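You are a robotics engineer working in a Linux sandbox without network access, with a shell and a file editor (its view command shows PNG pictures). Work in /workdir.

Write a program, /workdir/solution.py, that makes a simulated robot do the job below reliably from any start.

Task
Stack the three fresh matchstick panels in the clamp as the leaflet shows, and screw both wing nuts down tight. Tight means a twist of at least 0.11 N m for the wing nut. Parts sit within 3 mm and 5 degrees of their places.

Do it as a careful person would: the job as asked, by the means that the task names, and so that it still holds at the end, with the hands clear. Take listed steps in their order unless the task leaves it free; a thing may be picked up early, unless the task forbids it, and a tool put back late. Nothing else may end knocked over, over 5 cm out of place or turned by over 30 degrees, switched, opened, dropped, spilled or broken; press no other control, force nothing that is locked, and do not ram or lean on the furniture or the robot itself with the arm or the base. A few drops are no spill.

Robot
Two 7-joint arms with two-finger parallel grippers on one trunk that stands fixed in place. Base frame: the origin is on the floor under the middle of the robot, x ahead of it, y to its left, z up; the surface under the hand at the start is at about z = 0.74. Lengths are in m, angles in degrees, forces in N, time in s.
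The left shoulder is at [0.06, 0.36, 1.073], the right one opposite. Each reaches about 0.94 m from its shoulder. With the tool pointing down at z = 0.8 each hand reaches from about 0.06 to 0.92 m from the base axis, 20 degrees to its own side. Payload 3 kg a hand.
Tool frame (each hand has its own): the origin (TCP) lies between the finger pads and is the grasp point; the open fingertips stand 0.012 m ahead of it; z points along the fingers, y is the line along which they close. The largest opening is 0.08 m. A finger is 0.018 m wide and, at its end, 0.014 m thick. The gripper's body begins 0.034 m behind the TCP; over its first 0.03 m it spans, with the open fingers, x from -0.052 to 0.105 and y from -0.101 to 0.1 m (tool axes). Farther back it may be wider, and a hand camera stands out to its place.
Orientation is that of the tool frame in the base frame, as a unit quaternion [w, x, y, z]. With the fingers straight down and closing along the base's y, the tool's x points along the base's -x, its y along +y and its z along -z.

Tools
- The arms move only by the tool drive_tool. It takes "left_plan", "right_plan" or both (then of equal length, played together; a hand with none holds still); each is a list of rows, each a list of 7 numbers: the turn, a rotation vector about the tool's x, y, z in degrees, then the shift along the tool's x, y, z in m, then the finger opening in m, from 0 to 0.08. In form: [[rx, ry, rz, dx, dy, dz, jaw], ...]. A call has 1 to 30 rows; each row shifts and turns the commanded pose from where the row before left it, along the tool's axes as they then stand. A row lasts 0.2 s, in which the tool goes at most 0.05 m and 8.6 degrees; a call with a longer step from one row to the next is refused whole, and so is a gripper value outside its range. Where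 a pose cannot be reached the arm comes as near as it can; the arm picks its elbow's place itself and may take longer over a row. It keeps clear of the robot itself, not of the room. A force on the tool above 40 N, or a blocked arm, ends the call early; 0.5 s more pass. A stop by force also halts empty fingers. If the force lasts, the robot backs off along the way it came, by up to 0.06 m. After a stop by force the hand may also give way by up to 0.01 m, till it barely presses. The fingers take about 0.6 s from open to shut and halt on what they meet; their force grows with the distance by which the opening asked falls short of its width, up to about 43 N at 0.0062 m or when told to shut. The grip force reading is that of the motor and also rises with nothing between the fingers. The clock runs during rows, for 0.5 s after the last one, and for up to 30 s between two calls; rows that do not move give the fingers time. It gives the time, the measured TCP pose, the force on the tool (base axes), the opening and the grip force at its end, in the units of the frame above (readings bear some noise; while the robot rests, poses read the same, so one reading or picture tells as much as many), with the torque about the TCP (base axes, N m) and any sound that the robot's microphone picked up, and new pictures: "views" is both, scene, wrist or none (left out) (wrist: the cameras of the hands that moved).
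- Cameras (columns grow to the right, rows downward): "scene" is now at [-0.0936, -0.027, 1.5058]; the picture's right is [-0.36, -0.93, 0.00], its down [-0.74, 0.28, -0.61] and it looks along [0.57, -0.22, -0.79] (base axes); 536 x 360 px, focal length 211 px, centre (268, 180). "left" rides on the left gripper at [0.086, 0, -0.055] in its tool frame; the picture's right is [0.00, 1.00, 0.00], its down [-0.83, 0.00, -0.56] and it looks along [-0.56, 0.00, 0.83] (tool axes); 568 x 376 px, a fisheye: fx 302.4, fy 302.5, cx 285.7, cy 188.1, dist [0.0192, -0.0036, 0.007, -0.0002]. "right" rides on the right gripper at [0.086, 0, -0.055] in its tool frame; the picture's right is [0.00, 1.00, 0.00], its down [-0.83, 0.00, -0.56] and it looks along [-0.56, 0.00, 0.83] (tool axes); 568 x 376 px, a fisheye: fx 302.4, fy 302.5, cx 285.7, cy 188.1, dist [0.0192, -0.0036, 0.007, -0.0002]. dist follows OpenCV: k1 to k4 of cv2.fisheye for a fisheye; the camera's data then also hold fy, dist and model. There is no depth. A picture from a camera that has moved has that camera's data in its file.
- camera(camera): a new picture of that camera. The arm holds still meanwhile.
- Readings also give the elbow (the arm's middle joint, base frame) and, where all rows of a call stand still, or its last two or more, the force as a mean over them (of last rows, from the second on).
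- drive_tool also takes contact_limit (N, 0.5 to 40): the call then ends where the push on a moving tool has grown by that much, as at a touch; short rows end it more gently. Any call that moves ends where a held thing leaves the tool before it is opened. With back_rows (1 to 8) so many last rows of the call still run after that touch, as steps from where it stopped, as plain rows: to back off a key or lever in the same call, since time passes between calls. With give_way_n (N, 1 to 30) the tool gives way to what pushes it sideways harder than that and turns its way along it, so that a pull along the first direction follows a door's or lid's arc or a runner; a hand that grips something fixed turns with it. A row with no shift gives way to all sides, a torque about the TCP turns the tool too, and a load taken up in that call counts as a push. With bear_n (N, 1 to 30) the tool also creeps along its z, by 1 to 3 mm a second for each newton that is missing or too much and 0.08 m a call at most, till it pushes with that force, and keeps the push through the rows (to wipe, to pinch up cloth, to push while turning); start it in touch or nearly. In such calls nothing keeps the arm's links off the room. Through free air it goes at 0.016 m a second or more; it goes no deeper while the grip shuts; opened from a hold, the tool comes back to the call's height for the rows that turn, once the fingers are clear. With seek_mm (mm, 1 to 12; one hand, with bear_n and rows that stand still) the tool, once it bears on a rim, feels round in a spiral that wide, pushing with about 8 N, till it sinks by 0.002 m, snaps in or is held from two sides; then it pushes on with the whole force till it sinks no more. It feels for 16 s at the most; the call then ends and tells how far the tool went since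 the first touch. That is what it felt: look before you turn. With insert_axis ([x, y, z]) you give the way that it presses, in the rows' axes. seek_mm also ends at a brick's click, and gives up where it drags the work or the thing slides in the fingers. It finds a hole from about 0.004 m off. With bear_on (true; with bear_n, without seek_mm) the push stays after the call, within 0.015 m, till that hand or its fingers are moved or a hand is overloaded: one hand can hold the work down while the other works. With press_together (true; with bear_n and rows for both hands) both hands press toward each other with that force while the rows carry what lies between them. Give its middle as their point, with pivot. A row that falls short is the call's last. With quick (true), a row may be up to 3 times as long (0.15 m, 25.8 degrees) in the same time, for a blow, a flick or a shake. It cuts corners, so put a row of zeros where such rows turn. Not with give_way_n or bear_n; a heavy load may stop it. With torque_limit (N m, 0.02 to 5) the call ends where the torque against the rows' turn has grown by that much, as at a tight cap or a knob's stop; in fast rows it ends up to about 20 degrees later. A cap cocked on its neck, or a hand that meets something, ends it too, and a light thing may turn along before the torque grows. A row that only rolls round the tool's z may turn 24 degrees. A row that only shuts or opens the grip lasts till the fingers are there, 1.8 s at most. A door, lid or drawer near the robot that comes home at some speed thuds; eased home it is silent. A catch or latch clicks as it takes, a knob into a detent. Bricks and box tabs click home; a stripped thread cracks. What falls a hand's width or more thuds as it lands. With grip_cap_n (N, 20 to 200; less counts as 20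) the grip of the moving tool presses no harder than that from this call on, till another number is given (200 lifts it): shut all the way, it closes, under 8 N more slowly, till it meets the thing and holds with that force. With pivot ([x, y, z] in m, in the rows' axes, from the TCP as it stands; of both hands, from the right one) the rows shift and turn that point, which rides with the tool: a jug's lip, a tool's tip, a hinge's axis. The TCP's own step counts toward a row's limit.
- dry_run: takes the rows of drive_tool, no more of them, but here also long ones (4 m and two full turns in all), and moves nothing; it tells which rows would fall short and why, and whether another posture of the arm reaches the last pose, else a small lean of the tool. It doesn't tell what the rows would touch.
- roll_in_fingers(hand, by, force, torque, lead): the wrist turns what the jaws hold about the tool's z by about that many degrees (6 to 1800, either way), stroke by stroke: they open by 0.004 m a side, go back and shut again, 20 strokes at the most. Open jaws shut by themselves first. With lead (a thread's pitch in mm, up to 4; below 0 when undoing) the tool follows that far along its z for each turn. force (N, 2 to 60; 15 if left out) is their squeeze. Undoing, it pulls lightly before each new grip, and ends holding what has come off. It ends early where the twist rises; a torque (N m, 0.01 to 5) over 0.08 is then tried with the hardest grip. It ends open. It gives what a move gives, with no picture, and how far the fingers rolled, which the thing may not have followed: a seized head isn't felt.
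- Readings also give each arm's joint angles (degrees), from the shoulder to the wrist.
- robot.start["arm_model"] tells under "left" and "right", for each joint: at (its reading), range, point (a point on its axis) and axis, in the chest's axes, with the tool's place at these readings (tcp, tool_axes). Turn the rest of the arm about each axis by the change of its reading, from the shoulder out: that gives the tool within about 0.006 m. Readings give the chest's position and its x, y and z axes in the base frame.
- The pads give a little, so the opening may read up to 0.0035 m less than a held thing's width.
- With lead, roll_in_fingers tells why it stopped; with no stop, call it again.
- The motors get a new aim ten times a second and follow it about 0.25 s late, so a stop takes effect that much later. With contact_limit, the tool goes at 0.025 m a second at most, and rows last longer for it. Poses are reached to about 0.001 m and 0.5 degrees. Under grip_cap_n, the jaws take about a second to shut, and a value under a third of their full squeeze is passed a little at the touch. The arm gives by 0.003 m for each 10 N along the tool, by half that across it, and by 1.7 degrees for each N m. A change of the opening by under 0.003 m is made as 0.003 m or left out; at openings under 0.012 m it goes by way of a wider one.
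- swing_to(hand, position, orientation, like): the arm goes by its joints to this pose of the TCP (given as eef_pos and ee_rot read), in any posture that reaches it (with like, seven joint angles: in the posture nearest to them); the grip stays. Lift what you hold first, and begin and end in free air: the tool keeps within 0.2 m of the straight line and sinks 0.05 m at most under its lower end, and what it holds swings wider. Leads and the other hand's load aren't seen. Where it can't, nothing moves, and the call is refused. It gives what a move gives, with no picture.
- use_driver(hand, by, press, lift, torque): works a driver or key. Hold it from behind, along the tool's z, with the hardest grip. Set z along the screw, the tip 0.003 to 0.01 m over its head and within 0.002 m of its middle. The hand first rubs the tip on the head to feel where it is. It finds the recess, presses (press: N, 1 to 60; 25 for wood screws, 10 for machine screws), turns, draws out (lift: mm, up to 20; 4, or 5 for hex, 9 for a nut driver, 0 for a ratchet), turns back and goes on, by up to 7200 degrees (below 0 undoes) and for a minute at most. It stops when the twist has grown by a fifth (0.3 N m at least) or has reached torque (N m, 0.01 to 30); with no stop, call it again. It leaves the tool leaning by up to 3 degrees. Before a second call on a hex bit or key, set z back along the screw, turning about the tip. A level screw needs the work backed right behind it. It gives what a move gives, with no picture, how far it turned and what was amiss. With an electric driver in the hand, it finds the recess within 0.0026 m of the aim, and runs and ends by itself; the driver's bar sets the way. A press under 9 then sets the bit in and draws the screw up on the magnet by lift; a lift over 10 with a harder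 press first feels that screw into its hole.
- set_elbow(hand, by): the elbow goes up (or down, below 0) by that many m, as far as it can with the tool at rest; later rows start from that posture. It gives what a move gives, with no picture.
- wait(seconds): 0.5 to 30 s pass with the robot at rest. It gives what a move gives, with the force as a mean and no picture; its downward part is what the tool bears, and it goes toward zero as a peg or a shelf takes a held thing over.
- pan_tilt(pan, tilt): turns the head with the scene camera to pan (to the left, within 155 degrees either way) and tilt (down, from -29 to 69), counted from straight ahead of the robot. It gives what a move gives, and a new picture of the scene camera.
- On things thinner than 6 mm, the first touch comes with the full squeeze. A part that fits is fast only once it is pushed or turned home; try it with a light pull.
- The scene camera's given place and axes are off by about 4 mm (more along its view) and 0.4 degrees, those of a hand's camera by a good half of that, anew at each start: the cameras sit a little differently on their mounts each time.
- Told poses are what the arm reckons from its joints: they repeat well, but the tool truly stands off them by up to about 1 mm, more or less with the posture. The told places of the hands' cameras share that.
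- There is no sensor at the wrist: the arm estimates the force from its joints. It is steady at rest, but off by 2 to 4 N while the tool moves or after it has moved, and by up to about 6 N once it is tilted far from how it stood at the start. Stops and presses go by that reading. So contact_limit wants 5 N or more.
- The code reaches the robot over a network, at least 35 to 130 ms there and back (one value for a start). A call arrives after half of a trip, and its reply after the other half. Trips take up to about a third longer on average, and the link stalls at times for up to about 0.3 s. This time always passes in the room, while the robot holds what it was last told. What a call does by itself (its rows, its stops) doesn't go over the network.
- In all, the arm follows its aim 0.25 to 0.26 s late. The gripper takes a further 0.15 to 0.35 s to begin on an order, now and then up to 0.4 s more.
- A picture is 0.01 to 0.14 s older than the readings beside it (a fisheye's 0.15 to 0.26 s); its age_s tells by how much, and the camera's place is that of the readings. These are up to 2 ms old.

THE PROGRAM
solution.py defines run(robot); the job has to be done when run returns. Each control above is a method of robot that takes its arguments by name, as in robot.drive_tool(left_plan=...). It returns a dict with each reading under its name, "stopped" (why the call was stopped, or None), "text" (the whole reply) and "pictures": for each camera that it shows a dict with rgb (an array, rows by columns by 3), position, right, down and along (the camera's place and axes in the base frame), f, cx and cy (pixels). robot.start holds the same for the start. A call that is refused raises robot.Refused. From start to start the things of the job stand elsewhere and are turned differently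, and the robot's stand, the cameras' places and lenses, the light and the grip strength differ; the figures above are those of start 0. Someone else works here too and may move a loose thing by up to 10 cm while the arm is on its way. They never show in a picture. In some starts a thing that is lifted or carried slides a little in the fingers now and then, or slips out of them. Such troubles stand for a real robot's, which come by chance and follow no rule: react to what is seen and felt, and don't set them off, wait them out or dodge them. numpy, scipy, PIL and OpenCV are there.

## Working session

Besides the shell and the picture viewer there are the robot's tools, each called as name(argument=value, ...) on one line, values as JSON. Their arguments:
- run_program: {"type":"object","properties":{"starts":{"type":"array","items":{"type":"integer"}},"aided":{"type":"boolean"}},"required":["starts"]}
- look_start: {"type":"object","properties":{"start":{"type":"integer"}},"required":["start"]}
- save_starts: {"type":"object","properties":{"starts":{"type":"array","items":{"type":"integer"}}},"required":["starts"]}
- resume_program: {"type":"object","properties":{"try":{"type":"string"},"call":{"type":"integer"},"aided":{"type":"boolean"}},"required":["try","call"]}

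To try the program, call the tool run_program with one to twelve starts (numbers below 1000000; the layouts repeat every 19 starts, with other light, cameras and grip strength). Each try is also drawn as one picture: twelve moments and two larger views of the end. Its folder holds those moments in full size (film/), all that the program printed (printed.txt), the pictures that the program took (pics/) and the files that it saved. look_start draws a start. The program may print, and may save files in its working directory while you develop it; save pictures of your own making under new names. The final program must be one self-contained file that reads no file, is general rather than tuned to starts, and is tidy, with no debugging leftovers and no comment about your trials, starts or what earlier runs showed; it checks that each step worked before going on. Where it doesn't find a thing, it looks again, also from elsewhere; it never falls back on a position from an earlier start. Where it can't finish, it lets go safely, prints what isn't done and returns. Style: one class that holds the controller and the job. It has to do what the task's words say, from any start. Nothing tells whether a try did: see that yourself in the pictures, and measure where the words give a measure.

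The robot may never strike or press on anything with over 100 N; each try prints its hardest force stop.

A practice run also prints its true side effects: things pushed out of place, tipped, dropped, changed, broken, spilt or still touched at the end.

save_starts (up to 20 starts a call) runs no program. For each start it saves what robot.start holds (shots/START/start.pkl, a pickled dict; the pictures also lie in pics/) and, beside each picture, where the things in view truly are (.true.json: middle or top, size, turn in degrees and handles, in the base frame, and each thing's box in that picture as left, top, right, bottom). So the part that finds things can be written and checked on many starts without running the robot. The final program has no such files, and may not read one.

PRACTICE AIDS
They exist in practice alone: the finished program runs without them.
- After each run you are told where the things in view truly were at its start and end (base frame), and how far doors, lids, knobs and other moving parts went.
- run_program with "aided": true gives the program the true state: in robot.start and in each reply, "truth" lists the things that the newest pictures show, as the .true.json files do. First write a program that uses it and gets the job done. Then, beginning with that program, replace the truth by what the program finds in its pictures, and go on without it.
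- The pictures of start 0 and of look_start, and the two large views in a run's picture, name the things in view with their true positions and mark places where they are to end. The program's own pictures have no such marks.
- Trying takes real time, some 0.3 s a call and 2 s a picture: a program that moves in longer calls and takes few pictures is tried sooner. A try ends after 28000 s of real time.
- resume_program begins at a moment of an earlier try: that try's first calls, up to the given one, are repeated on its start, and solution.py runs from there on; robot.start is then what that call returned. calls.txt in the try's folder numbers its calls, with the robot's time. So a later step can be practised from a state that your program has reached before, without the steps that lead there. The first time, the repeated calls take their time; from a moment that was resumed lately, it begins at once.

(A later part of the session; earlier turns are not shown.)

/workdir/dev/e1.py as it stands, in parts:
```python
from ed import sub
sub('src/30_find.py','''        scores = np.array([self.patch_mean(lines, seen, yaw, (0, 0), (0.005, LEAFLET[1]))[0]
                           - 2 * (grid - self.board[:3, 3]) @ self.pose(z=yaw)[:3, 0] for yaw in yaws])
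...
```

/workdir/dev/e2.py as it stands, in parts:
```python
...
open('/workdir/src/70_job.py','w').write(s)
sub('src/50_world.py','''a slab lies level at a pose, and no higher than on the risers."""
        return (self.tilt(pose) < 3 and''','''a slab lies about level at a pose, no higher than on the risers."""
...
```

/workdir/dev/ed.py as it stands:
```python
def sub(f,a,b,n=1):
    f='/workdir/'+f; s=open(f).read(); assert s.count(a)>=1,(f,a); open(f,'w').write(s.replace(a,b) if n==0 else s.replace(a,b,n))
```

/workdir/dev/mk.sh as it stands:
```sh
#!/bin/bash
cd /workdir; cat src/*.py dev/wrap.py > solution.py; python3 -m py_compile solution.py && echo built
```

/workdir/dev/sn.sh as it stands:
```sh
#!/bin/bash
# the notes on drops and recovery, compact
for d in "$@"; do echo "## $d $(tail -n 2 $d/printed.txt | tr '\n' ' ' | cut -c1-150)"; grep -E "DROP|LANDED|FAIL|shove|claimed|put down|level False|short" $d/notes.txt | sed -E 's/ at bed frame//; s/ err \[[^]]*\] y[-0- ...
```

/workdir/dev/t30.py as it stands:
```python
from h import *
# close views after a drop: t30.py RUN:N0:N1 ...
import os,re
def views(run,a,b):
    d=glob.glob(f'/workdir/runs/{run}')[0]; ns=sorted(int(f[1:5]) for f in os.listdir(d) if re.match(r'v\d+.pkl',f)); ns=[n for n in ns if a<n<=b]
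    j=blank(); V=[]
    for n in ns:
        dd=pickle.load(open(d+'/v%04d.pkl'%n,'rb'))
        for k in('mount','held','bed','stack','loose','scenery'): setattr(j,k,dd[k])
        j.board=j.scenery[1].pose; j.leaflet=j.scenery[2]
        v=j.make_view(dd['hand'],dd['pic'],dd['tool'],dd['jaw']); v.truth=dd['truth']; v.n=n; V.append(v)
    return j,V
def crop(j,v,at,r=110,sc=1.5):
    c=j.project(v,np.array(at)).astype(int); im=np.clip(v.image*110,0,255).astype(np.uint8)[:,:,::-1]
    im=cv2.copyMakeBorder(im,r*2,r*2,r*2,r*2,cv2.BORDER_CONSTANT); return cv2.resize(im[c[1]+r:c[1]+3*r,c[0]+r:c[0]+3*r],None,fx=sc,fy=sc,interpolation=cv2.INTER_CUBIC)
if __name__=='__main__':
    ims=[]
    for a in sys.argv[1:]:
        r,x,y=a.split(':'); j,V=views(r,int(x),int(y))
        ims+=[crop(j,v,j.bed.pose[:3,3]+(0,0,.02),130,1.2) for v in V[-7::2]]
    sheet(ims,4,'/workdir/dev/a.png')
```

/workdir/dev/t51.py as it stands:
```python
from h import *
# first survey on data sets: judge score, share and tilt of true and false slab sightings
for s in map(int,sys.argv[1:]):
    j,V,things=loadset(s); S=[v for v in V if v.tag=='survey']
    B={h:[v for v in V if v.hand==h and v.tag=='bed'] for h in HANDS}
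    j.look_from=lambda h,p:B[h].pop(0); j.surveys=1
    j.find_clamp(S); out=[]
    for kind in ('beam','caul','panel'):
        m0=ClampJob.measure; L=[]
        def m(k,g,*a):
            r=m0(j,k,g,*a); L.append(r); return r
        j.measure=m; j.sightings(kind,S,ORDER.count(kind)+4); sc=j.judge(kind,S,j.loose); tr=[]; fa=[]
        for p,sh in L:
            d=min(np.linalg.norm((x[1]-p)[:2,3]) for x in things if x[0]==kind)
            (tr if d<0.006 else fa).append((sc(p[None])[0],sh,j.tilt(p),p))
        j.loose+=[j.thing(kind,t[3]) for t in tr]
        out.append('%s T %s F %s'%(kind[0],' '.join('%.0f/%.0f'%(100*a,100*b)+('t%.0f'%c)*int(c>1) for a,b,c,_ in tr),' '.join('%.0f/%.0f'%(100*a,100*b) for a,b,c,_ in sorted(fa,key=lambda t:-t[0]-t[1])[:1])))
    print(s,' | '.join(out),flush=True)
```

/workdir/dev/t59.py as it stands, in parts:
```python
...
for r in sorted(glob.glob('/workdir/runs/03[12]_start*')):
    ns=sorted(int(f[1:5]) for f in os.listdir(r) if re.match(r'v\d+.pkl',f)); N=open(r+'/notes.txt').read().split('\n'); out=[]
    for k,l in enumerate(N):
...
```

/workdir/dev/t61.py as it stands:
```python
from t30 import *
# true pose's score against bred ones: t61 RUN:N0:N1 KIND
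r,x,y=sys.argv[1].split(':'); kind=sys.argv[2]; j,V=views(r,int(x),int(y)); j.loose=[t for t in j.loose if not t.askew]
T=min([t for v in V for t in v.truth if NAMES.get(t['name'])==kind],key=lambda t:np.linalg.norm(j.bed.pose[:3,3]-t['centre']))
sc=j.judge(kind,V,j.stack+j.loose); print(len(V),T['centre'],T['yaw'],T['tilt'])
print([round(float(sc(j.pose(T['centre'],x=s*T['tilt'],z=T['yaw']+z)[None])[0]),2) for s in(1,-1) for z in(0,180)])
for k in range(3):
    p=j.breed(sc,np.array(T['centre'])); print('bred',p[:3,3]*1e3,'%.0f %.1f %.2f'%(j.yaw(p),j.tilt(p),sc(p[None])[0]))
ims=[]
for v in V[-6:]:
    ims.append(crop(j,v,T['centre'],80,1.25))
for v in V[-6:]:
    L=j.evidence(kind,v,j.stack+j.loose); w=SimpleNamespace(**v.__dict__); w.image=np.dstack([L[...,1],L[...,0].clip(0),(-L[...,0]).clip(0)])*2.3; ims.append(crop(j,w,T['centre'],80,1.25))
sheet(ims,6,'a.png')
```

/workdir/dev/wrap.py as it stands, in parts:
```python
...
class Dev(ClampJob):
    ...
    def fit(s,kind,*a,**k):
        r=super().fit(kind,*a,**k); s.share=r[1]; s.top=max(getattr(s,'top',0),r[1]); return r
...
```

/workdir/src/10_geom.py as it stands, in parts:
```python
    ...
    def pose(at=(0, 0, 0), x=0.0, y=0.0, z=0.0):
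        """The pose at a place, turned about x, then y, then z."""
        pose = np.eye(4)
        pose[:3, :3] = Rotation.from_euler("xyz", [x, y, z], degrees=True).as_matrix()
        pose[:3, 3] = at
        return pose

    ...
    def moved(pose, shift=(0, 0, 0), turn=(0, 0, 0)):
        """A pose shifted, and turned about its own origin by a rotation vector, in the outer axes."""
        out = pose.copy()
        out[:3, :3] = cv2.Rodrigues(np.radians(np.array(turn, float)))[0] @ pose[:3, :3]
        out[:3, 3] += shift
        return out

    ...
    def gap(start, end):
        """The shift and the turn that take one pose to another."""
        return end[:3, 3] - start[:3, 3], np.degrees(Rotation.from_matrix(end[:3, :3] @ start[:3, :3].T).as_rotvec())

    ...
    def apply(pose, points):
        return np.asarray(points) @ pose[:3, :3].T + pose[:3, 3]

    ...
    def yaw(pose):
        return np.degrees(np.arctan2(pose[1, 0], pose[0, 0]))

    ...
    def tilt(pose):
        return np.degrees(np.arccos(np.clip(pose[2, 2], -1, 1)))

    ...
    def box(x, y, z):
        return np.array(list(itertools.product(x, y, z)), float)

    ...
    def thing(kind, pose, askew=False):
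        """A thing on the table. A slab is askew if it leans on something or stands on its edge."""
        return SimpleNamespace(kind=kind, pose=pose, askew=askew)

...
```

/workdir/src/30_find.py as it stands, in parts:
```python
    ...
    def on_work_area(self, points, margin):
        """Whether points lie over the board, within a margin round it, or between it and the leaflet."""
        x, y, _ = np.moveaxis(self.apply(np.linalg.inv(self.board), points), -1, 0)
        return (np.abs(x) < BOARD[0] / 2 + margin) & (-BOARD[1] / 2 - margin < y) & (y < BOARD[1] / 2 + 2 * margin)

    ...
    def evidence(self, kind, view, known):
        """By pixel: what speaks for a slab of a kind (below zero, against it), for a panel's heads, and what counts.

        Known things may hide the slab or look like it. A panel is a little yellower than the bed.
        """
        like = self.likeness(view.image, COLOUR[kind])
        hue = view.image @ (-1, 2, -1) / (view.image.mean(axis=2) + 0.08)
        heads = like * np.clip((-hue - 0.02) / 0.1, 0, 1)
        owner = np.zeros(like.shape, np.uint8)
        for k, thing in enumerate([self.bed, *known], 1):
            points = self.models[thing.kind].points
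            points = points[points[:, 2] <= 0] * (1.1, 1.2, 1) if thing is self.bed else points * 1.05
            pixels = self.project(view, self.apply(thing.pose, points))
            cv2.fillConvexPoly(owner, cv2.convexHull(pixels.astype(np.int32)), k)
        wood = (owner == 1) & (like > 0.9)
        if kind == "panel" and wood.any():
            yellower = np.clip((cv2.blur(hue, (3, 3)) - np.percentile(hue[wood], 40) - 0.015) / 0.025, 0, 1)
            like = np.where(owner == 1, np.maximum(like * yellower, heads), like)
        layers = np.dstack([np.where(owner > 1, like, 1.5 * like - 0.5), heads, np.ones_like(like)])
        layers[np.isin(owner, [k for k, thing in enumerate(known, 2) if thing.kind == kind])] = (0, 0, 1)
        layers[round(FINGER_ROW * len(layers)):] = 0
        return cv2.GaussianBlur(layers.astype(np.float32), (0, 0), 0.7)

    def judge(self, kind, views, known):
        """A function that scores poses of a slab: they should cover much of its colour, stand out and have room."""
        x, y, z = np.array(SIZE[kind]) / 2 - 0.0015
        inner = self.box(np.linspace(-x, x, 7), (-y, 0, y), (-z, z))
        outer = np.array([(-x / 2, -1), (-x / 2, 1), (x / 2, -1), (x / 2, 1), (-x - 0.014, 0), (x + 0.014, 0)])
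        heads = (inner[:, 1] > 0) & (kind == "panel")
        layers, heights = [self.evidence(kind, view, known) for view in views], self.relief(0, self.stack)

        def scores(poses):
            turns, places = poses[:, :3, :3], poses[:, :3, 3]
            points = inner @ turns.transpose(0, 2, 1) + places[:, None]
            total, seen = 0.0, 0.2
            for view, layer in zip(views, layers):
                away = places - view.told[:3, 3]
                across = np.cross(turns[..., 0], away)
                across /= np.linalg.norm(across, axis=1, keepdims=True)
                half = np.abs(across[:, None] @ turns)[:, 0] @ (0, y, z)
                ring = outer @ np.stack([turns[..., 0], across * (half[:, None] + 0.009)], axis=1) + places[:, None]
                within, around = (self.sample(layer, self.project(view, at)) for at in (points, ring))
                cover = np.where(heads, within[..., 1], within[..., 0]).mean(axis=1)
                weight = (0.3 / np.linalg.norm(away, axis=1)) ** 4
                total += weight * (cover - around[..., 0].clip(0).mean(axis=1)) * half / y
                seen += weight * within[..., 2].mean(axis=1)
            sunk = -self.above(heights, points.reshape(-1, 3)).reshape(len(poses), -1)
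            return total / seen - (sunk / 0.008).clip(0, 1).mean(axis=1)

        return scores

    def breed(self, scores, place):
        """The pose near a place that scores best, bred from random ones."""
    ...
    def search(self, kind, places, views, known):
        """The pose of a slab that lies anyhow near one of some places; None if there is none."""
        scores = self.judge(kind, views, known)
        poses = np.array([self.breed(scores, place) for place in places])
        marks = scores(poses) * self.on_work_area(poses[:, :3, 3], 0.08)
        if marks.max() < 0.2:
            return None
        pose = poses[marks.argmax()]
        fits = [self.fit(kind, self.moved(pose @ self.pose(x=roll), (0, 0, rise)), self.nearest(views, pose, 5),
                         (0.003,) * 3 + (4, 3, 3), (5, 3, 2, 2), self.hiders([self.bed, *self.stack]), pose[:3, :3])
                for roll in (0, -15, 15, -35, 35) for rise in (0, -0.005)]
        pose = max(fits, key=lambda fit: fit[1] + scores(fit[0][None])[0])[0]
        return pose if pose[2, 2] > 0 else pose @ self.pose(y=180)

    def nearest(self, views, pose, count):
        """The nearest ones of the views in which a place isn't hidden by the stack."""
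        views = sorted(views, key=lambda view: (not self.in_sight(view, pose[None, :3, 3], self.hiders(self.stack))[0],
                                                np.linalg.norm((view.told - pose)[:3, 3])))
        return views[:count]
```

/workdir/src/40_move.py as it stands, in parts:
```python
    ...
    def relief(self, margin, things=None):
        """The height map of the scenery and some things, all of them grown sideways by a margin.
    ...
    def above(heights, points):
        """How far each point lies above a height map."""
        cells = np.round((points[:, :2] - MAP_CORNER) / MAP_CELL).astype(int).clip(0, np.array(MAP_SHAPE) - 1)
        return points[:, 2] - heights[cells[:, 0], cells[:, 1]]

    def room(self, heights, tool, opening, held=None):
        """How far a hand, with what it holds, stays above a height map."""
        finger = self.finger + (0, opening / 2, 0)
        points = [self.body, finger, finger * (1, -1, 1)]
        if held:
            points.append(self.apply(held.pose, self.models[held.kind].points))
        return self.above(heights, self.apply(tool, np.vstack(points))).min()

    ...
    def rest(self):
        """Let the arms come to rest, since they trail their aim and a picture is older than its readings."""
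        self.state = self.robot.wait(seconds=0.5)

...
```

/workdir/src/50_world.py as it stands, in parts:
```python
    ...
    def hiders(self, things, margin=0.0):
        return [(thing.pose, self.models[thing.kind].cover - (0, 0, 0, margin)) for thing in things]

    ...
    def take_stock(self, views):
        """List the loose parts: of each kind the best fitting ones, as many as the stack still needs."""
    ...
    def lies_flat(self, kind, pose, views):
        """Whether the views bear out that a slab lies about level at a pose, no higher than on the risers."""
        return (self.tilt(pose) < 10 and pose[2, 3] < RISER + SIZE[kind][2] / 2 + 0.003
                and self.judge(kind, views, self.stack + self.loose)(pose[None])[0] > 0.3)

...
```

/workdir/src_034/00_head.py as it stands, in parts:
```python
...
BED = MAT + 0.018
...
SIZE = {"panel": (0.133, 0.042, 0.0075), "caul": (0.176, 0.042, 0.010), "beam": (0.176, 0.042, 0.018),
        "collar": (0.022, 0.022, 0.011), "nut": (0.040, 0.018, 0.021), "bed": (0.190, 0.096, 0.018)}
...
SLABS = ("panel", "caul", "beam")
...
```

View /workdir/dev/a.png

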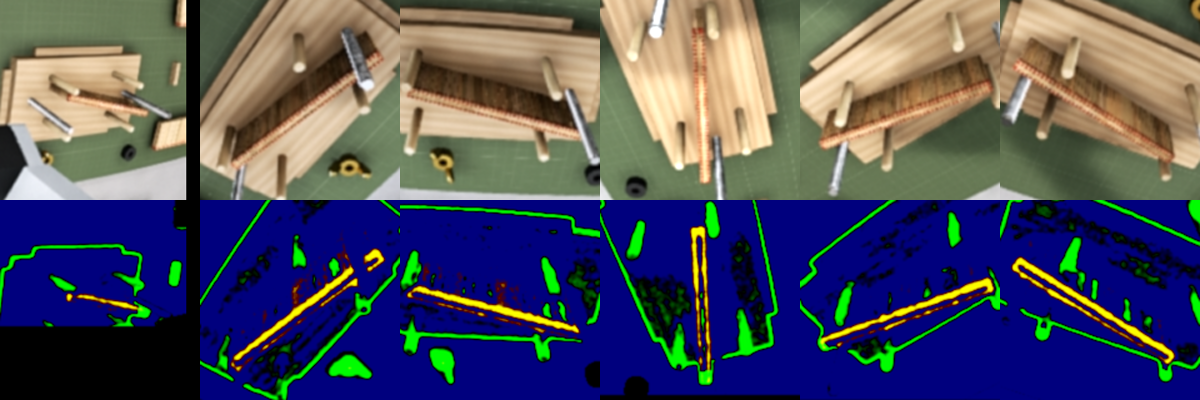

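```bash
cd /workdir/dev; cat > t62.py <<'E'
from t30 import *
# all first surveys after a slab drop: the error of the dropped slab in the stock
C=[]
for r in sorted(glob.glob('/workdir/runs/03[3-7]_start*')):
    N=open(r+'/notes.txt').read().split('\n'); last=None
    for l in N:
        if '] DROP' in l and l.split()[2] in SLABS: last=int(l[1:l.index(']')])
        if '] LANDED' in l and last:
            n=int(l[1:l.index(']')]); m=re.findall(r'\[(-?\d+), (-?\d+), (-?\d+)\] t(\d+) y(\S+) e(\d+)',l)
            m=[x for x in m if int(x[3])%180 or abs(int(x[0]))<110 and abs(int(x[1]))<60]
            if m: C.append((r.split('/')[-1],last,n,l.split()[2],m[0]))
            last=None
out=[]
for r,a,b,kind,m in C[int(sys.argv[1])::2]:
    j,V=views(r,a,b); V=V[-11:] if len(V)!=13 else V[:6]+[V[k] for k in (6,7,9,11,12)]; j.surveys=2
    at=j.apply(j.bed.pose,np.array(m[:3],float)/1e3)
    s0=j.sightings; j.sightings=lambda k,*x: s0(k,*x) if k in SLABS else []
    j.take_stock(V); T=[t for t in j.loose if t.kind==kind]; t=min(T,key=lambda t:np.linalg.norm(t.pose[:3,3]-at),default=None)
    fold=lambda x:min(x,180-x)
    out.append('%s:%d %s t%d '%(r.replace('_start',':'),b,kind[0],fold(int(m[3])))+('none' if t is None else '%se%.0f t%.0f s%.0f'%('*'*t.askew,np.linalg.norm(t.pose[:3,3]-at)*1e3,fold(j.tilt(t.pose)),100*j.judge(kind,V,[x for x in j.stack+j.loose if x is not t])(t.pose[None])[0])))
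print('; '.join(out))
E
cat > par.sh <<'E'
#!/bin/bash
cd /workdir/dev; export OMP_NUM_THREADS=1; python3 $1 0 "${@:2}" > o1.txt 2>&1 & python3 $1 1 "${@:2}" > o2.txt 2>&1; wait; cat o1.txt o2.txt
E
chmod +x par.sh; time ./par.sh t62.py
cat > e3.py <<'E'
from ed import sub
sub('src/30_find.py','''        Known things may hide the slab or look like it. A panel is a little yellower than the bed.
''','''        Known things may hide the slab or look like it. A panel is yellower than the bed, or darker if it's on edge.
''')
sub('src/30_find.py','''        hue = view.image @ (-1, 2, -1) / (view.image.mean(axis=2) + 0.08)
''','''        light = view.image.mean(axis=2)
        hue = view.image @ (-1, 2, -1) / (light + 0.08)
''')
sub('src/30_find.py','''            like = np.where(owner == 1, np.maximum(like * yellower, heads), like)
''','''            darker = np.clip((0.7 - light / np.median(light[wood])) / 0.15, 0, 0.8)
            like = np.where(owner == 1, np.maximum(like * np.maximum(yellower, darker), heads), like)
''')
sub('src/30_find.py','''they should cover much of its colour, stand out and have room."""''','''they should cover its colour, stand out, have room and rest."""''')
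sub('src/30_find.py','''        layers, heights = [self.evidence(kind, view, known) for view in views], self.relief(0, self.stack)
''','''        layers = [self.evidence(kind, view, known) for view in views]
        reliefs = self.relief(0, self.stack), self.relief(0.008, known)
''')
sub('src/30_find.py','''            sunk = -self.above(heights, points.reshape(-1, 3)).reshape(len(poses), -1)
            return total / seen - (sunk / 0.008).clip(0, 1).mean(axis=1)
''','''            room, gap = (self.above(heights, points.reshape(-1, 3)).reshape(len(poses), -1) for heights in reliefs)
            afloat = np.maximum(*(gap[:, side * inner[:, 0] < 0.001].min(axis=1) for side in (-1, 1)))
            return total / seen - (-room / 0.008).clip(0, 1).mean(axis=1) - (10 * (afloat - 0.015)).clip(0)
''')
E
python3 e3.py; echo; ./par.sh t62.py
```

```text
034:0:198 c t0 *e1 t0 s80; 034:2:80 p t9 e1 t8 s49; 034:2:376 p t65 *e20 t5 s37; 034:8:221 p t36 e2 t0 s44; 034:8:502 p t0 *e2 t0 s66; 037:0:99 p t11 e2 t8 s84; 037:0:413 p t11 e4 t0 s75; 037:11:256 c t0 *e1 t0 s79; 037:2:80 p t90 e234 t0 s76; 037:5:80 p t19 e6 t0 s84; 037:8:230 c t8 *e1 t8 s73
034:0:451 c t18 e1 t0 s83; 034:2:199 c t33 e8 t7 s63; 034:8:154 c t0 *e1 t0 s73; 034:8:380 c t12 *e1 t12 s69; 034:8:548 b t9 e2 t8 s72; 037:0:343 p t0 *e1 t1 s73; 037:11:71 p t13 *e1 t11 s45; 037:11:525 b t0 *e1 t0 s76; 037:3:77 p t23 e6 t1 s60; 037:8:76 p t11 e1 t10 s54

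034:0:198 c t0 *e1 t0 s80; 034:2:80 p t9 e1 t8 s53; 034:2:376 p t65 *e20 t6 s34; 034:8:221 p t36 e2 t0 s45; 034:8:502 p t0 *e2 t0 s65; 037:0:99 p t11 e2 t8 s77; 037:0:413 p t11 e4 t0 s75; 037:11:256 c t0 *e1 t0 s79; 037:2:80 p t90 *e11 t19 s17; 037:5:80 p t19 e6 t0 s84; 037:8:230 c t8 *e1 t8 s73
034:0:451 c t18 e1 t0 s83; 034:2:199 c t33 e8 t7 s63; 034:8:154 c t0 *e1 t0 s73; 034:8:380 c t12 *e1 t12 s69; 034:8:548 b t9 e2 t8 s72; 037:0:343 p t0 *e1 t1 s69; 037:11:71 p t13 *e1 t11 s48; 037:11:525 b t0 *e1 t0 s76; 037:3:77 p t23 e6 t1 s60; 037:8:76 p t11 e1 t10 s56
real	1m52.901s
user	3m20.706s
sys	0m0.794s
```

```bash
cd /workdir/dev; OMP_NUM_THREADS=1 python3 t61.py 037_start2:52:80 panel; grep -h "LANDED" ../runs/037_start5/notes.txt | head -2; grep -A3 -m1 "LANDED" ../runs/037_start5/notes.txt | cut -c1-150
```

```text
11 [0.588, -0.054, 0.791] -103.0 90
[0.15, 0.15, 0.04, 0.04]
bred [583.65 -58.21 789.67] 73 90.8 0.19
bred [583.44 -58.24 790.11] -107 88.9 0.19
bred [583.54 -58.47 789.8 ] 73 91.3 0.19
[80] LANDED panel ['[-33, -98, -8] t19 y-80.0 e6']
[189] LANDED panel []
[80] LANDED panel ['[-33, -98, -8] t19 y-80.0 e6']
[85] examined r panel (390 -37 758) y-80.3 t7 err [ 0.6  0.1 -3.6] y-0.3 truetilt 19 score 0.66
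[88] grip l cost 6.0 w42 open64 pitch-0 lean0 twist12 z766.0
[99] put down panel (564 164 766) y-90.0 t0 err [-1.   0.1 -0.2] y0.0 truetilt 0
```

View /workdir/dev/a.png

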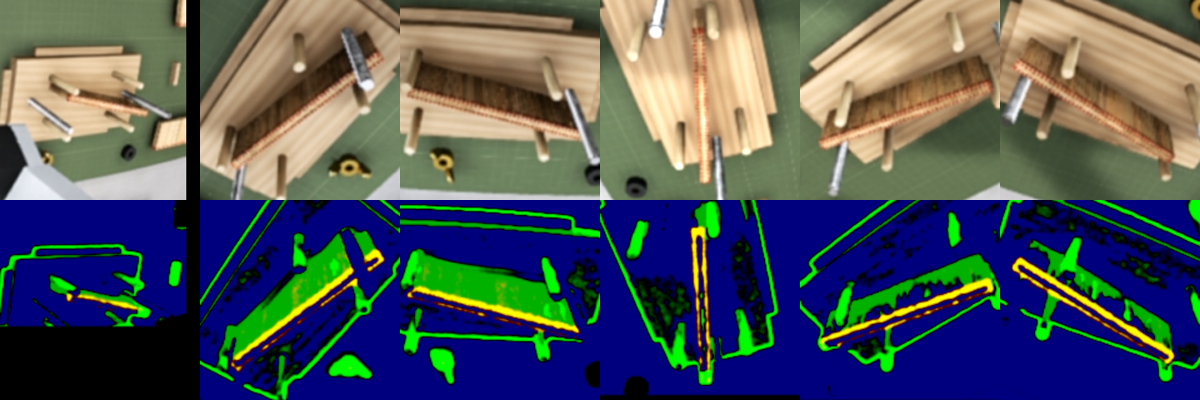

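```bash
cd /workdir/dev; cat > t63.py <<'E'
from t30 import *
r,x,y=sys.argv[1].split(':'); kind=sys.argv[2]; j,V=views(r,int(x),int(y)); V=V[-11:]; j.loose=[t for t in j.loose if not t.askew]
sc=j.judge(kind,V,j.stack+j.loose); B=np.linalg.inv(j.bed.pose)
for pl in j.apply(j.bed.pose, j.box([0], (-0.08, -0.04, 0, 0.04, 0.08), [0.025])):
    p=j.breed(sc,pl); print((B@p)[:3,3].round(3)*1e3,'y%.0f t%.0f %.2f'%(j.yaw(p)%180,j.tilt(p),sc(p[None])[0]),end='; ')
print()
E
export OMP_NUM_THREADS=1; python3 t63.py 037_start2:52:80 panel & python3 t63.py 034_start2:340:376 panel; wait; sed -i 's|\* half / y$|* np.sqrt(half / y)|' ../src/30_find.py; python3 t63.py 037_start2:52:80 panel & python3 t63.py 034_start2:340:376 panel; wait; grep "376\] LANDED" ../runs/034_start2/notes.txt; python3 t61.py 034_start2:345:376 panel
```

```text
[-9. -7. 21.] y73 t91 0.19; [-10.  -7.  21.] y73 t91 0.19; [-9. -7. 20.] y73 t89 0.19; [-12.   5.  13.] y74 t10 0.21; [-5.  8. 20.] y72 t13 0.19; 
[  1. -13.  33.] y105 t162 0.40; [-13. -18.  22.] y98 t0 0.43; [-13. -18.  22.] y98 t0 0.43; [10.  8. 50.] y102 t170 0.36; [-11. -18.  22.] y100 t4 0.43; 
[-9. -7. 20.] y73 t90 0.26; [-9. -7. 20.] y73 t89 0.26; [-9. -7. 20.] y73 t90 0.26; [-9. -6. 20.] y73 t90 0.26; [-8. -5. 20.] y75 t86 0.25; 
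[-11. -19.  23.] y99 t6 0.45; [-11. -18.  22.] y100 t5 0.45; [  1. -13.  33.] y104 t161 0.42; [-1. -4. 40.] y100 t63 0.41; [-1. -8. 38.] y101 t44 0.42; 
[376] LANDED panel ['[-6, -5, 38] t115 y-79.0 e20', '[-58, -122, -14] t0 y-90.0 e0']
11 [0.589, -0.07, 0.774] -90.0 0
[-0.74, -0.85, -0.74, -0.85]
bred [581.82 -63.1  804.09] -71 163.1 0.42
bred [572.34 -55.63 792.56] -80 176.9 0.45
bred [581.25 -65.62 806.38] 100 33.8 0.43
```

View /workdir/dev/a.png

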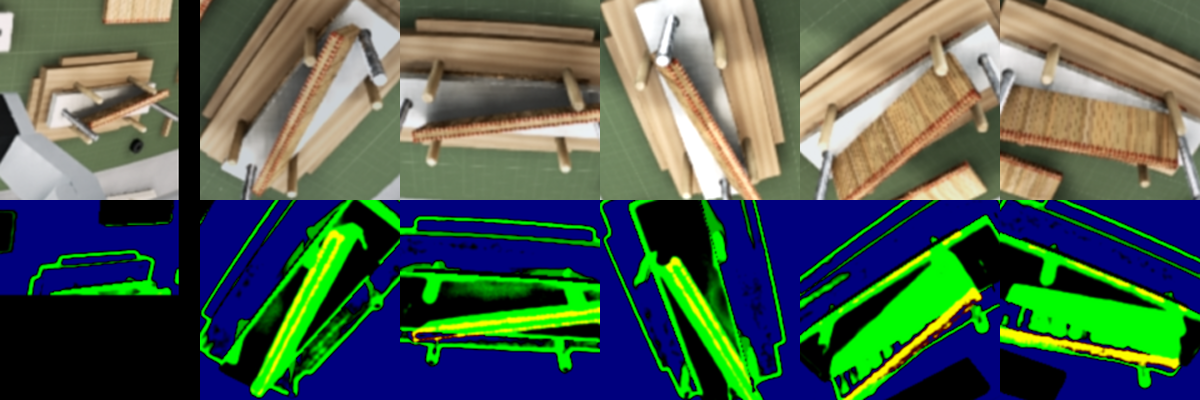

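```bash
cd /workdir/dev; cat > e4.py <<'E'
from ed import sub
sub('src/30_find.py','''        """By pixel: what speaks for a slab of a kind (below zero, against it), for a panel's heads, and what counts.

        Known things may hide the slab or look like it. A panel''','''        """By pixel: what speaks for a slab that lies low (below zero, against it), for a panel's heads,
        what counts at all, and what speaks for a slab that lies above all known things.

        Known things may hide a slab or look like it. A panel''')
sub('src/30_find.py','''heads, np.ones_like(like)])
        layers[np.isin(owner, [k for k, thing in enumerate(known, 2) if thing.kind == kind])] = (0, 0, 1)''','''heads, np.ones_like(like), 1.5 * like - 0.5])
        layers[np.isin(owner, [k for k, thing in enumerate(known, 2) if thing.kind == kind])] = (0, 0, 1, 0)''')
sub('src/30_find.py','''        reliefs = self.relief(0, self.stack), self.relief(0.008, known)
''','''        reliefs = self.relief(0, self.stack), self.relief(0.008, known)
        top = max([BED] + [thing.pose[2, 3] + SIZE[thing.kind][2] / 2 for thing in self.stack])
''')
sub('src/30_find.py','''                cover = np.where(heads, within[..., 1], within[..., 0]).mean(axis=1)
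''','''                body = np.where(points[..., 2] > top, within[..., 3], within[..., 0])
                cover = np.where(heads, within[..., 1], body).mean(axis=1)
''')
sub('src/30_find.py','''        pose = poses[marks.argmax()]
        fits = [self.fit(kind, self.moved(pose @ self.pose(x=roll), (0, 0, rise)), self.nearest(views, pose, 5),
                         (0.003,) * 3 + (4, 3, 3), (5, 3, 2, 2), self.hiders([self.bed, *self.stack]), pose[:3, :3])
                for roll in (0, -15, 15, -35, 35) for rise in (0, -0.005)]
''','''        fits = [self.fit(kind, self.moved(pose @ self.pose(x=roll), (0, 0, rise)), self.nearest(views, pose, 5),
                         (0.003,) * 3 + (4, 3, 3), (5, 3, 2, 2), self.hiders([self.bed, *self.stack]), pose[:3, :3])
                for pose in poses[marks > 0.85 * marks.max()][:4] for roll in (0, -15, 15, -35, 35) for rise in (0, -0.005)]
''')
sub('src/30_find.py','''        marks = scores(poses) * self.on_work_area(poses[:, :3, 3], 0.08)
''','''        marks = scores(poses) * self.on_work_area(poses[:, :3, 3], 0.08)
        poses, marks = poses[np.argsort(-marks)], -np.sort(-marks)
''')
E
python3 e4.py;  python3 t63.py 037_start2:52:80 panel & python3 t63.py 034_start2:340:376 panel; wait; time ./par.sh t62.py; ./par.sh t51.py 2 4 6 8 10 14 | cut -c1-110
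```

```text
[-9. -6. 20.] y73 t90 0.26; [-9. -7. 20.] y73 t91 0.26; [-9. -7. 20.] y73 t90 0.26; [-9. -6. 20.] y73 t90 0.26; [-10.  -7.  20.] y73 t90 0.26; 
[-1. -5. 40.] y100 t116 0.40; [-2. -5. 39.] y100 t115 0.40; [-1. -5. 40.] y100 t116 0.40; [-1. -4. 39.] y100 t64 0.40; [-4. -9. 34.] y109 t18 0.39; 
034:0:198 c t0 *e1 t0 s75; 034:2:80 p t9 e1 t8 s54; 034:2:376 p t65 *e1 t65 s36; 034:8:221 p t36 e2 t0 s46; 034:8:502 p t0 *e2 t0 s66; 037:0:99 p t11 e2 t8 s79; 037:0:413 p t11 e4 t0 s76; 037:11:256 c t0 *e1 t0 s78; 037:2:80 p t90 *e8 t88 s22; 037:5:80 p t19 e6 t0 s85; 037:8:230 c t8 *e1 t8 s73
034:0:451 c t18 e1 t0 s83; 034:2:199 c t33 e8 t7 s63; 034:8:154 c t0 *e1 t0 s67; 034:8:380 c t12 *e4 t24 s76; 034:8:548 b t9 e2 t8 s71; 037:0:343 p t0 *e1 t1 s70; 037:11:71 p t13 *e1 t11 s50; 037:11:525 b t0 *e1 t0 s65; 037:3:77 p t23 e6 t1 s61; 037:8:76 p t11 e1 t10 s58
0 b T 55/79 F -6/31 | c T 80/93 79/90 F 11/12 | p T 84/89 82/83 74/82 F 12/45
2 b T 69/98 F -12/4 | c T 78/86 77/87 F 12/10 | p T 77/84 77/81 73/89 F 10/48
4 b T 69/94 F 2/36 | c T 76/97 73/88 F 3/9 | p T 76/87 82/83 69/85 F 13/39
6 b T 60/85t7 F 45/45 | c T 75/65 76/81 F 14/13 | p T 77/89 82/94 71/93 F 13/49
8 b T 71/94 F -4/30 | c T 71/95 69/94 F 2/20 | p T 70/68 69/93t2 52/82 F 4/49
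10 b T 66/91 F -2/30 | c T 77/82 78/84 F 7/11 | p T 81/86 78/94 71/84 F 15/46
14 b T 55/72t8 F -13/6 | c T 62/60 65/74 F 6/17 | p T 74/94 72/99 63/85 F 16/47
1 b T 67/95t8 F -9/34 | c T 67/90 64/89 F 13/40 | p T 78/98 82/89 70/83 F 13/50
2 b T 69/98 F -12/4 | c T 78/86 77/87 F 12/10 | p T 77/84 77/81 73/89 F 10/48
4 b T 69/94 F 2/36 | c T 76/97 73/88 F 3/9 | p T 76/87 82/83 69/85 F 13/39
6 b T 60/85t7 F 45/45 | c T 75/65 76/81 F 14/13 | p T 77/89 82/94 71/93 F 13/49
8 b T 71/94 F -4/30 | c T 71/95 69/94 F 2/20 | p T 70/68 69/93t2 52/82 F 4/49
10 b T 66/91 F -2/30 | c T 77/82 78/84 F 7/11 | p T 81/86 78/94 71/84 F 15/46
14 b T 55/72t8 F -13/6 | c T 62/60 65/74 F 6/17 | p T 74/94 72/99 63/85 F 16/47
real	1m58.429s
user	3m30.912s
sys	0m1.276s
```

```bash
cd /workdir/dev; cat > e5.py <<'E'
from ed import sub
sub('src/50_world.py','''        """Whether the views bear out that a slab lies about level at a pose, no higher than on the risers."""
        return (self.tilt(pose) < 10 and pose''','''        """Whether the views bear out that a slab lies at a pose, level or with an end over the board's edge."""
        return (self.tilt(pose) < 10 and abs(pose[2, 1]) < 0.06 and pose''')
E
python3 e5.py; cd ../runs; for n in 3 17; do ../dev/sn.sh 037_start$n | cut -c1-700 | tail -n 3; done; grep -n -m3 -B3 "shove" 037_start17/notes.txt | cut -c1-200 | tail -8; cat ../dev/t42.py
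```

```text
## 037_start3 Stopped: too many setbacks. Not done: putting on a panel, putting on a caul, putting on a panel, putting on a caul, putting on a panel, putting on a b

[50] DROP panel [-16 34 118. ]; L [[-13,156,-18] t23 y-92 e6]; shove panel (-12 158 y-1) -> (-12 158 y-1) 0 calls; shove panel (-13 157 y-1) -> (-13 157 y-1) 0 calls; L [[-13,156,-18] t23 y-92 e5]; pd collar tt 0; shove panel (-13 150 y-0) -> (235 150 y-0) 19 calls; L [[-13,156,-18] t23 y-92 e6]; shove panel (-13 157 y-0) -> (-5 157 y-0) 9 calls; shove panel (-2 157 y-0) -> (-2 157 y-0) 0 calls; L [[-2,155,-18] t23 y-91 e6]; shove panel (-1 158 y-0) -> (7 158 y-0) 8 calls; L [[8,156,-18] t23 y-92 e5]; shove panel (9 153 y-1) -> (1 154 y-1) 6 calls; shove panel (-1 157 y1) -> (-1 157 y1) 0 calls; L [[-2,154,-19] t22 y-90 e5]; shove panel (-1 157 y1) -> (-1 157 y1) 0 calls; shove panel (-1 156

[44] DROP panel [-196 75 33]; pd panel tt 0; 
[160] DROP caul [ 13 34 118]; shove caul (22 165 y-4) -> (30 165 y-4) 8 calls; shove caul (32 164 y-4) -> (40 164 y-4) 8 calls; shove caul (42 163 y-4) -> (42 163 y-4) 0 calls; shove caul (42 164 y-4) -> (42 164 y-4) 0 calls; shove caul (42 163 y-4) -> (42 163 y-4) 0 calls; 
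28-[229] stock bea(598 -462 761 y76 t0), cau(395 -459 767 y90 t0), cau(653 -252 745 y86 t0), pan(384 15 766 y-90 t0), pan(565 15 766 y-90 t0), nut(353 -211 762 y38 t0), nut(394 -121 762 y59 t0), col(5
29-[229] LANDED caul []
30-[233] examined r caul (653 -253 745) y86.1 t0 err [0.  0.4 0. ] y0.1 truetilt 0 score 0.65
31:[241] shove caul (32 164 y-4) -> (40 164 y-4) 8 calls
32-[268] stock bea(598 -462 761 y75 t0), cau(395 -459 767 y90 t0), cau(652 -262 745 y86 t0), pan(384 15 766 y-90 t0), pan(565 15 766 y-90 t0), nut(394 -121 762 y59 t0), nut(353 -211 762 y38 t0), col(5
33-[268] LANDED caul []
34-[272] examined r caul (652 -262 745) y86.2 t0 err [-0.  -0.1  0. ] y0.2 truetilt 0 score 0.65
35:[272] shove caul (42 163 y-4) -> (42 163 y-4) 0 calls
from t30 import *
r,n,kind=sys.argv[1],int(sys.argv[2]),sys.argv[3]
j,V=views(r,n-3,n); j.setbacks=1; B=np.linalg.inv(j.bed.pose)
t=min([t for t in j.loose if t.kind==kind],key=lambda t:np.linalg.norm((t.pose-V[-1].tool)[:2,3]))
others=[o for o in j.stack+j.loose if o is not t]
print([(o.kind,np.round((B@o.pose)[:3,3]*1e3).astype(int).tolist()) for o in others+j.scenery])
p0=j.pusher
def pusher(thing,frame,opening,way,maps):
    r=p0(thing,frame,opening,way,maps); print('%.0f'%j.yaw(B@frame),opening,len(way),r[0],len(r[1]),end=' | '); return r
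j.pusher=pusher; list(j.strokes(t,others))
H=j.relief(0.002,[*others,t]); im=cv2.applyColorMap(np.clip((H-0.74)/0.12*255,0,255).astype(np.uint8),cv2.COLORMAP_TURBO)
c=((j.bed.pose[:2,3]-MAP_CORNER)/MAP_CELL).astype(int); im=im[c[0]-110:c[0]+140,c[1]-220:c[1]+220][::-1,::-1]
cv2.imwrite('a.png',cv2.resize(im,None,fx=2,fy=2,interpolation=cv2.INTER_NEAREST))
```

```bash
cd /workdir/dev; export OMP_NUM_THREADS=1; python3 t42.py 037_start17 272 caul; cp a.png b.png; grep -E "examined|shove" ../runs/037_start3/notes.txt | sed -n 2,8p | cut -c1-130;  python3 t42.py 037_start3 $(grep -m1 "shove" ../runs/037_start3/notes.txt | tr -d '[' | cut -d']' -f1) panel; python3 -c "
import cv2,numpy as np
cv2.imwrite('a.png',cv2.resize(np.hstack([cv2.imread('b.png'),cv2.imread('a.png')]),None,fx=.7,fy=.7))"; grep -B22 -m1 "shove panel (-13 150" ../runs/037_start3/log.txt | grep -v measure | cut -c1-200 | tail -n 14
```

```text
[('panel', [0, 0, 4]), ('beam', [242, 109, -9]), ('caul', [239, -94, -3]), ('panel', [-234, -105, -4]), ('panel', [-235, 76, -4]), ('nut', [-99, -95, -8]), ('nut', [-9, -136, -8]), ('collar', [103, 80, -13]), ('collar', [105, -176, -25]), ('table', [0, -14, -18]), ('board', [-1, -14, -18]), ('leaflet', [6, 186, -30]), ('bed', [0, 0, 0]), ('risers', [238, -94, -8]), ('risers', [239, -4, -8]), ('risers', [-235, -15, -8]), ('risers', [-235, -105, -8]), ('risers', [-235, 76, -8])]
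176 0 19 None 0 | -4 0 1 left 1 | -94 0.06 2 None 0 | -106 0.06 1 None 0 | -82 0.06 1 None 0 | -118 0.06 1 None 0 | -70 0.06 1 None 0 | 86 0.06 1 None 0 | 74 0.06 1 None 0 | 98 0.06 1 None 0 | 62 0.06 1 None 0 | 110 0.06 1 None 0 | [81] examined r panel (648 -156 746) y-90.4 t8 err [ 1.3 -0.2 -5.9] y1.6 truetilt 23 score 0.52
[81] shove panel (-12 158 y-1) -> (-12 158 y-1) 0 calls
[114] examined r panel (648 -156 747) y-90.8 t10 err [ 0.5  0.2 -4.5] y1.2 truetilt 23 score 0.58
[114] shove panel (-13 157 y-1) -> (-13 157 y-1) 0 calls
[146] examined r collar (567 -133 758) y-168.4 t0 err [-0.4  0.2  0.5] y44.6 truetilt 0 score 1.00
[163] examined r panel (641 -155 766) y-89.8 t0 err [-6.2  0.6 13.8] y2.2 truetilt 23 score 0.55
[182] shove panel (-13 150 y-0) -> (235 150 y-0) 19 calls
[('beam', [334, 116, -9]), ('caul', [241, -9, -3]), ('caul', [240, -98, -3]), ('panel', [-233, 75, -4]), ('panel', [-234, -15, -4]), ('nut', [-134, -52, -7]), ('nut', [-128, 105, -7]), ('collar', [-35, 77, -12]), ('collar', [48, -92, -12]), ('table', [1, -16, -18]), ('board', [0, -16, -18]), ('leaflet', [-79, 172, -30]), ('bed', [0, 0, 0]), ('risers', [240, -98, -8]), ('risers', [241, -8, -8]), ('risers', [-234, 75, -8]), ('risers', [-234, -15, -8]), ('risers', [-234, -105, -8])]
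-1 0 1 left 1 | 179 0 33 right 1 | 89 0.06 1 left 1 | 77 0.06 1 left 1 | 101 0.06 1 None 0 | 65 0.06 1 left 1 | 113 0.06 1 left 1 | -91 0.06 11 None 0 | -103 0.06 11 None 0 | -79 0.06 11 None 0 | -115 0.06 1 None 0 | -67 0.06 11 None 0 | 171 l 4 {'contact_limit': 10} [0.6289, -0.086, 0.777] F [0.3, -0.2, 1.3] T [-0.16, 0.2, -0.17] w 0.0 j [ 18  53  24 -83] 436.4  
172 l 1 {} [0.6288, -0.0775, 0.7771] F [-1.3, -1.2, 1.4] T [-0.14, -0.03, -0.16] w 0.0 j [ 18  52  24 -82] 437.2  
173 r 1 {'grip_cap_n': 20} [0.3798, -0.5798, 1.0602] F [1.6, -0.7, -0.6] T [0.13, 0.26, 0.01] w 0.0 j [-32 -28  -2 -44] 441.0  
174 l 30 {} [0.4044, 0.526, 1.0378] F [-0.9, -1.3, 1.6] T [0.15, -0.05, -0.01] w 0.0 j [-30 -27   6 -53] 447.6  
175 l 5 {} [0.3843, 0.5811, 1.0615] F [-1.0, 1.5, -0.2] T [-0.24, -0.19, -0.21] w 0.0 j [-38 -27   3 -46] 449.1  
176 swing_to left [-37.5, -27.2, 2.9, 147.8, 1.4, 59.6, -46.4] [0.0061, 0.313, 1.392] 449.9 None
177 r 30 {} [0.5766, -0.171, 0.8684] F [1.2, -2.2, -0.1] T [0.28, -0.08, 0.1] w 0.0 j [ -2  18  21 -76] 456.5  
178 r 5 {} [0.6233, -0.075, 0.8271] F [2.6, -0.6, 1.8] T [0.09, 0.24, 0.07] w 0.0 j [  6  34  19 -82] 458.1  
      lower; last share 0.55
179 r 16 {'contact_limit': 8} [0.6243, -0.0753, 0.7768] F [1.3, -0.2, 1.2] T [0.01, 0.05, 0.19] w 0.0 j [  8  41  16 -74] 461.9  
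180 r 30 {'contact_limit': 10} [0.6247, -0.2222, 0.7771] F [2.0, 0.8, 0.6] T [-0.16, 0.06, -0.01] w 0.0 j [ -3  36  10 -64] 468.4  
181 r 21 {'contact_limit': 10} [0.6252, -0.3243, 0.7776] F [0.5, 0.5, 0.8] T [0.01, 0.09, 0.1] w 0.0 j [-14  36  11 -60] 473.2  
182 r 1 {} [0.6253, -0.3169, 0.7775] F [2.6, -1.9, -0.7] T [0.3, -0.07, 0.05] w 0.0 j [-13  36  10 -60] 474.0  
   >> shove panel (-13 150 y-0) -> (235 150 y-0) 19 calls
```

View /workdir/dev/a.png

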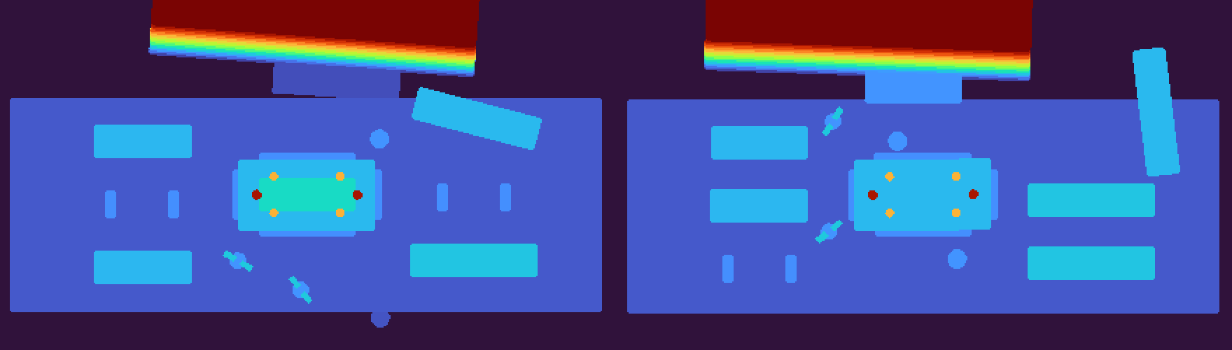

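```bash
cd /workdir; dev/mk.sh; rm -rf src_039; cp -r src src_039; cat dev/sum.sh; python3 -c "print([s%19 for s in range(3002,3022)])"; df -h /workdir | tail -1
```

```text
built
#!/bin/bash
# compact summary of the notes of some runs
for d in "$@"; do echo "## $d"; grep -E "FAIL|put down|sink short|resists|on stud|level False|check" $d/notes.txt | sed -E 's/ err \[.*truetilt/ tt/; s/ steps z/ z/; s/sink short/ss/' | cut -c1-110 | tr '\n' ';' ; echo; grep -E "stopped" $d/log.txt | grep -vE "changed by as m|torque grew|sank and bears" | cut -c1-330; done
[0, 1, 2, 3, 4, 5, 6, 7, 8, 9, 10, 11, 12, 13, 14, 15, 16, 17, 18, 0]
/dev/vda        252G  7.5G   74G  10% /
```

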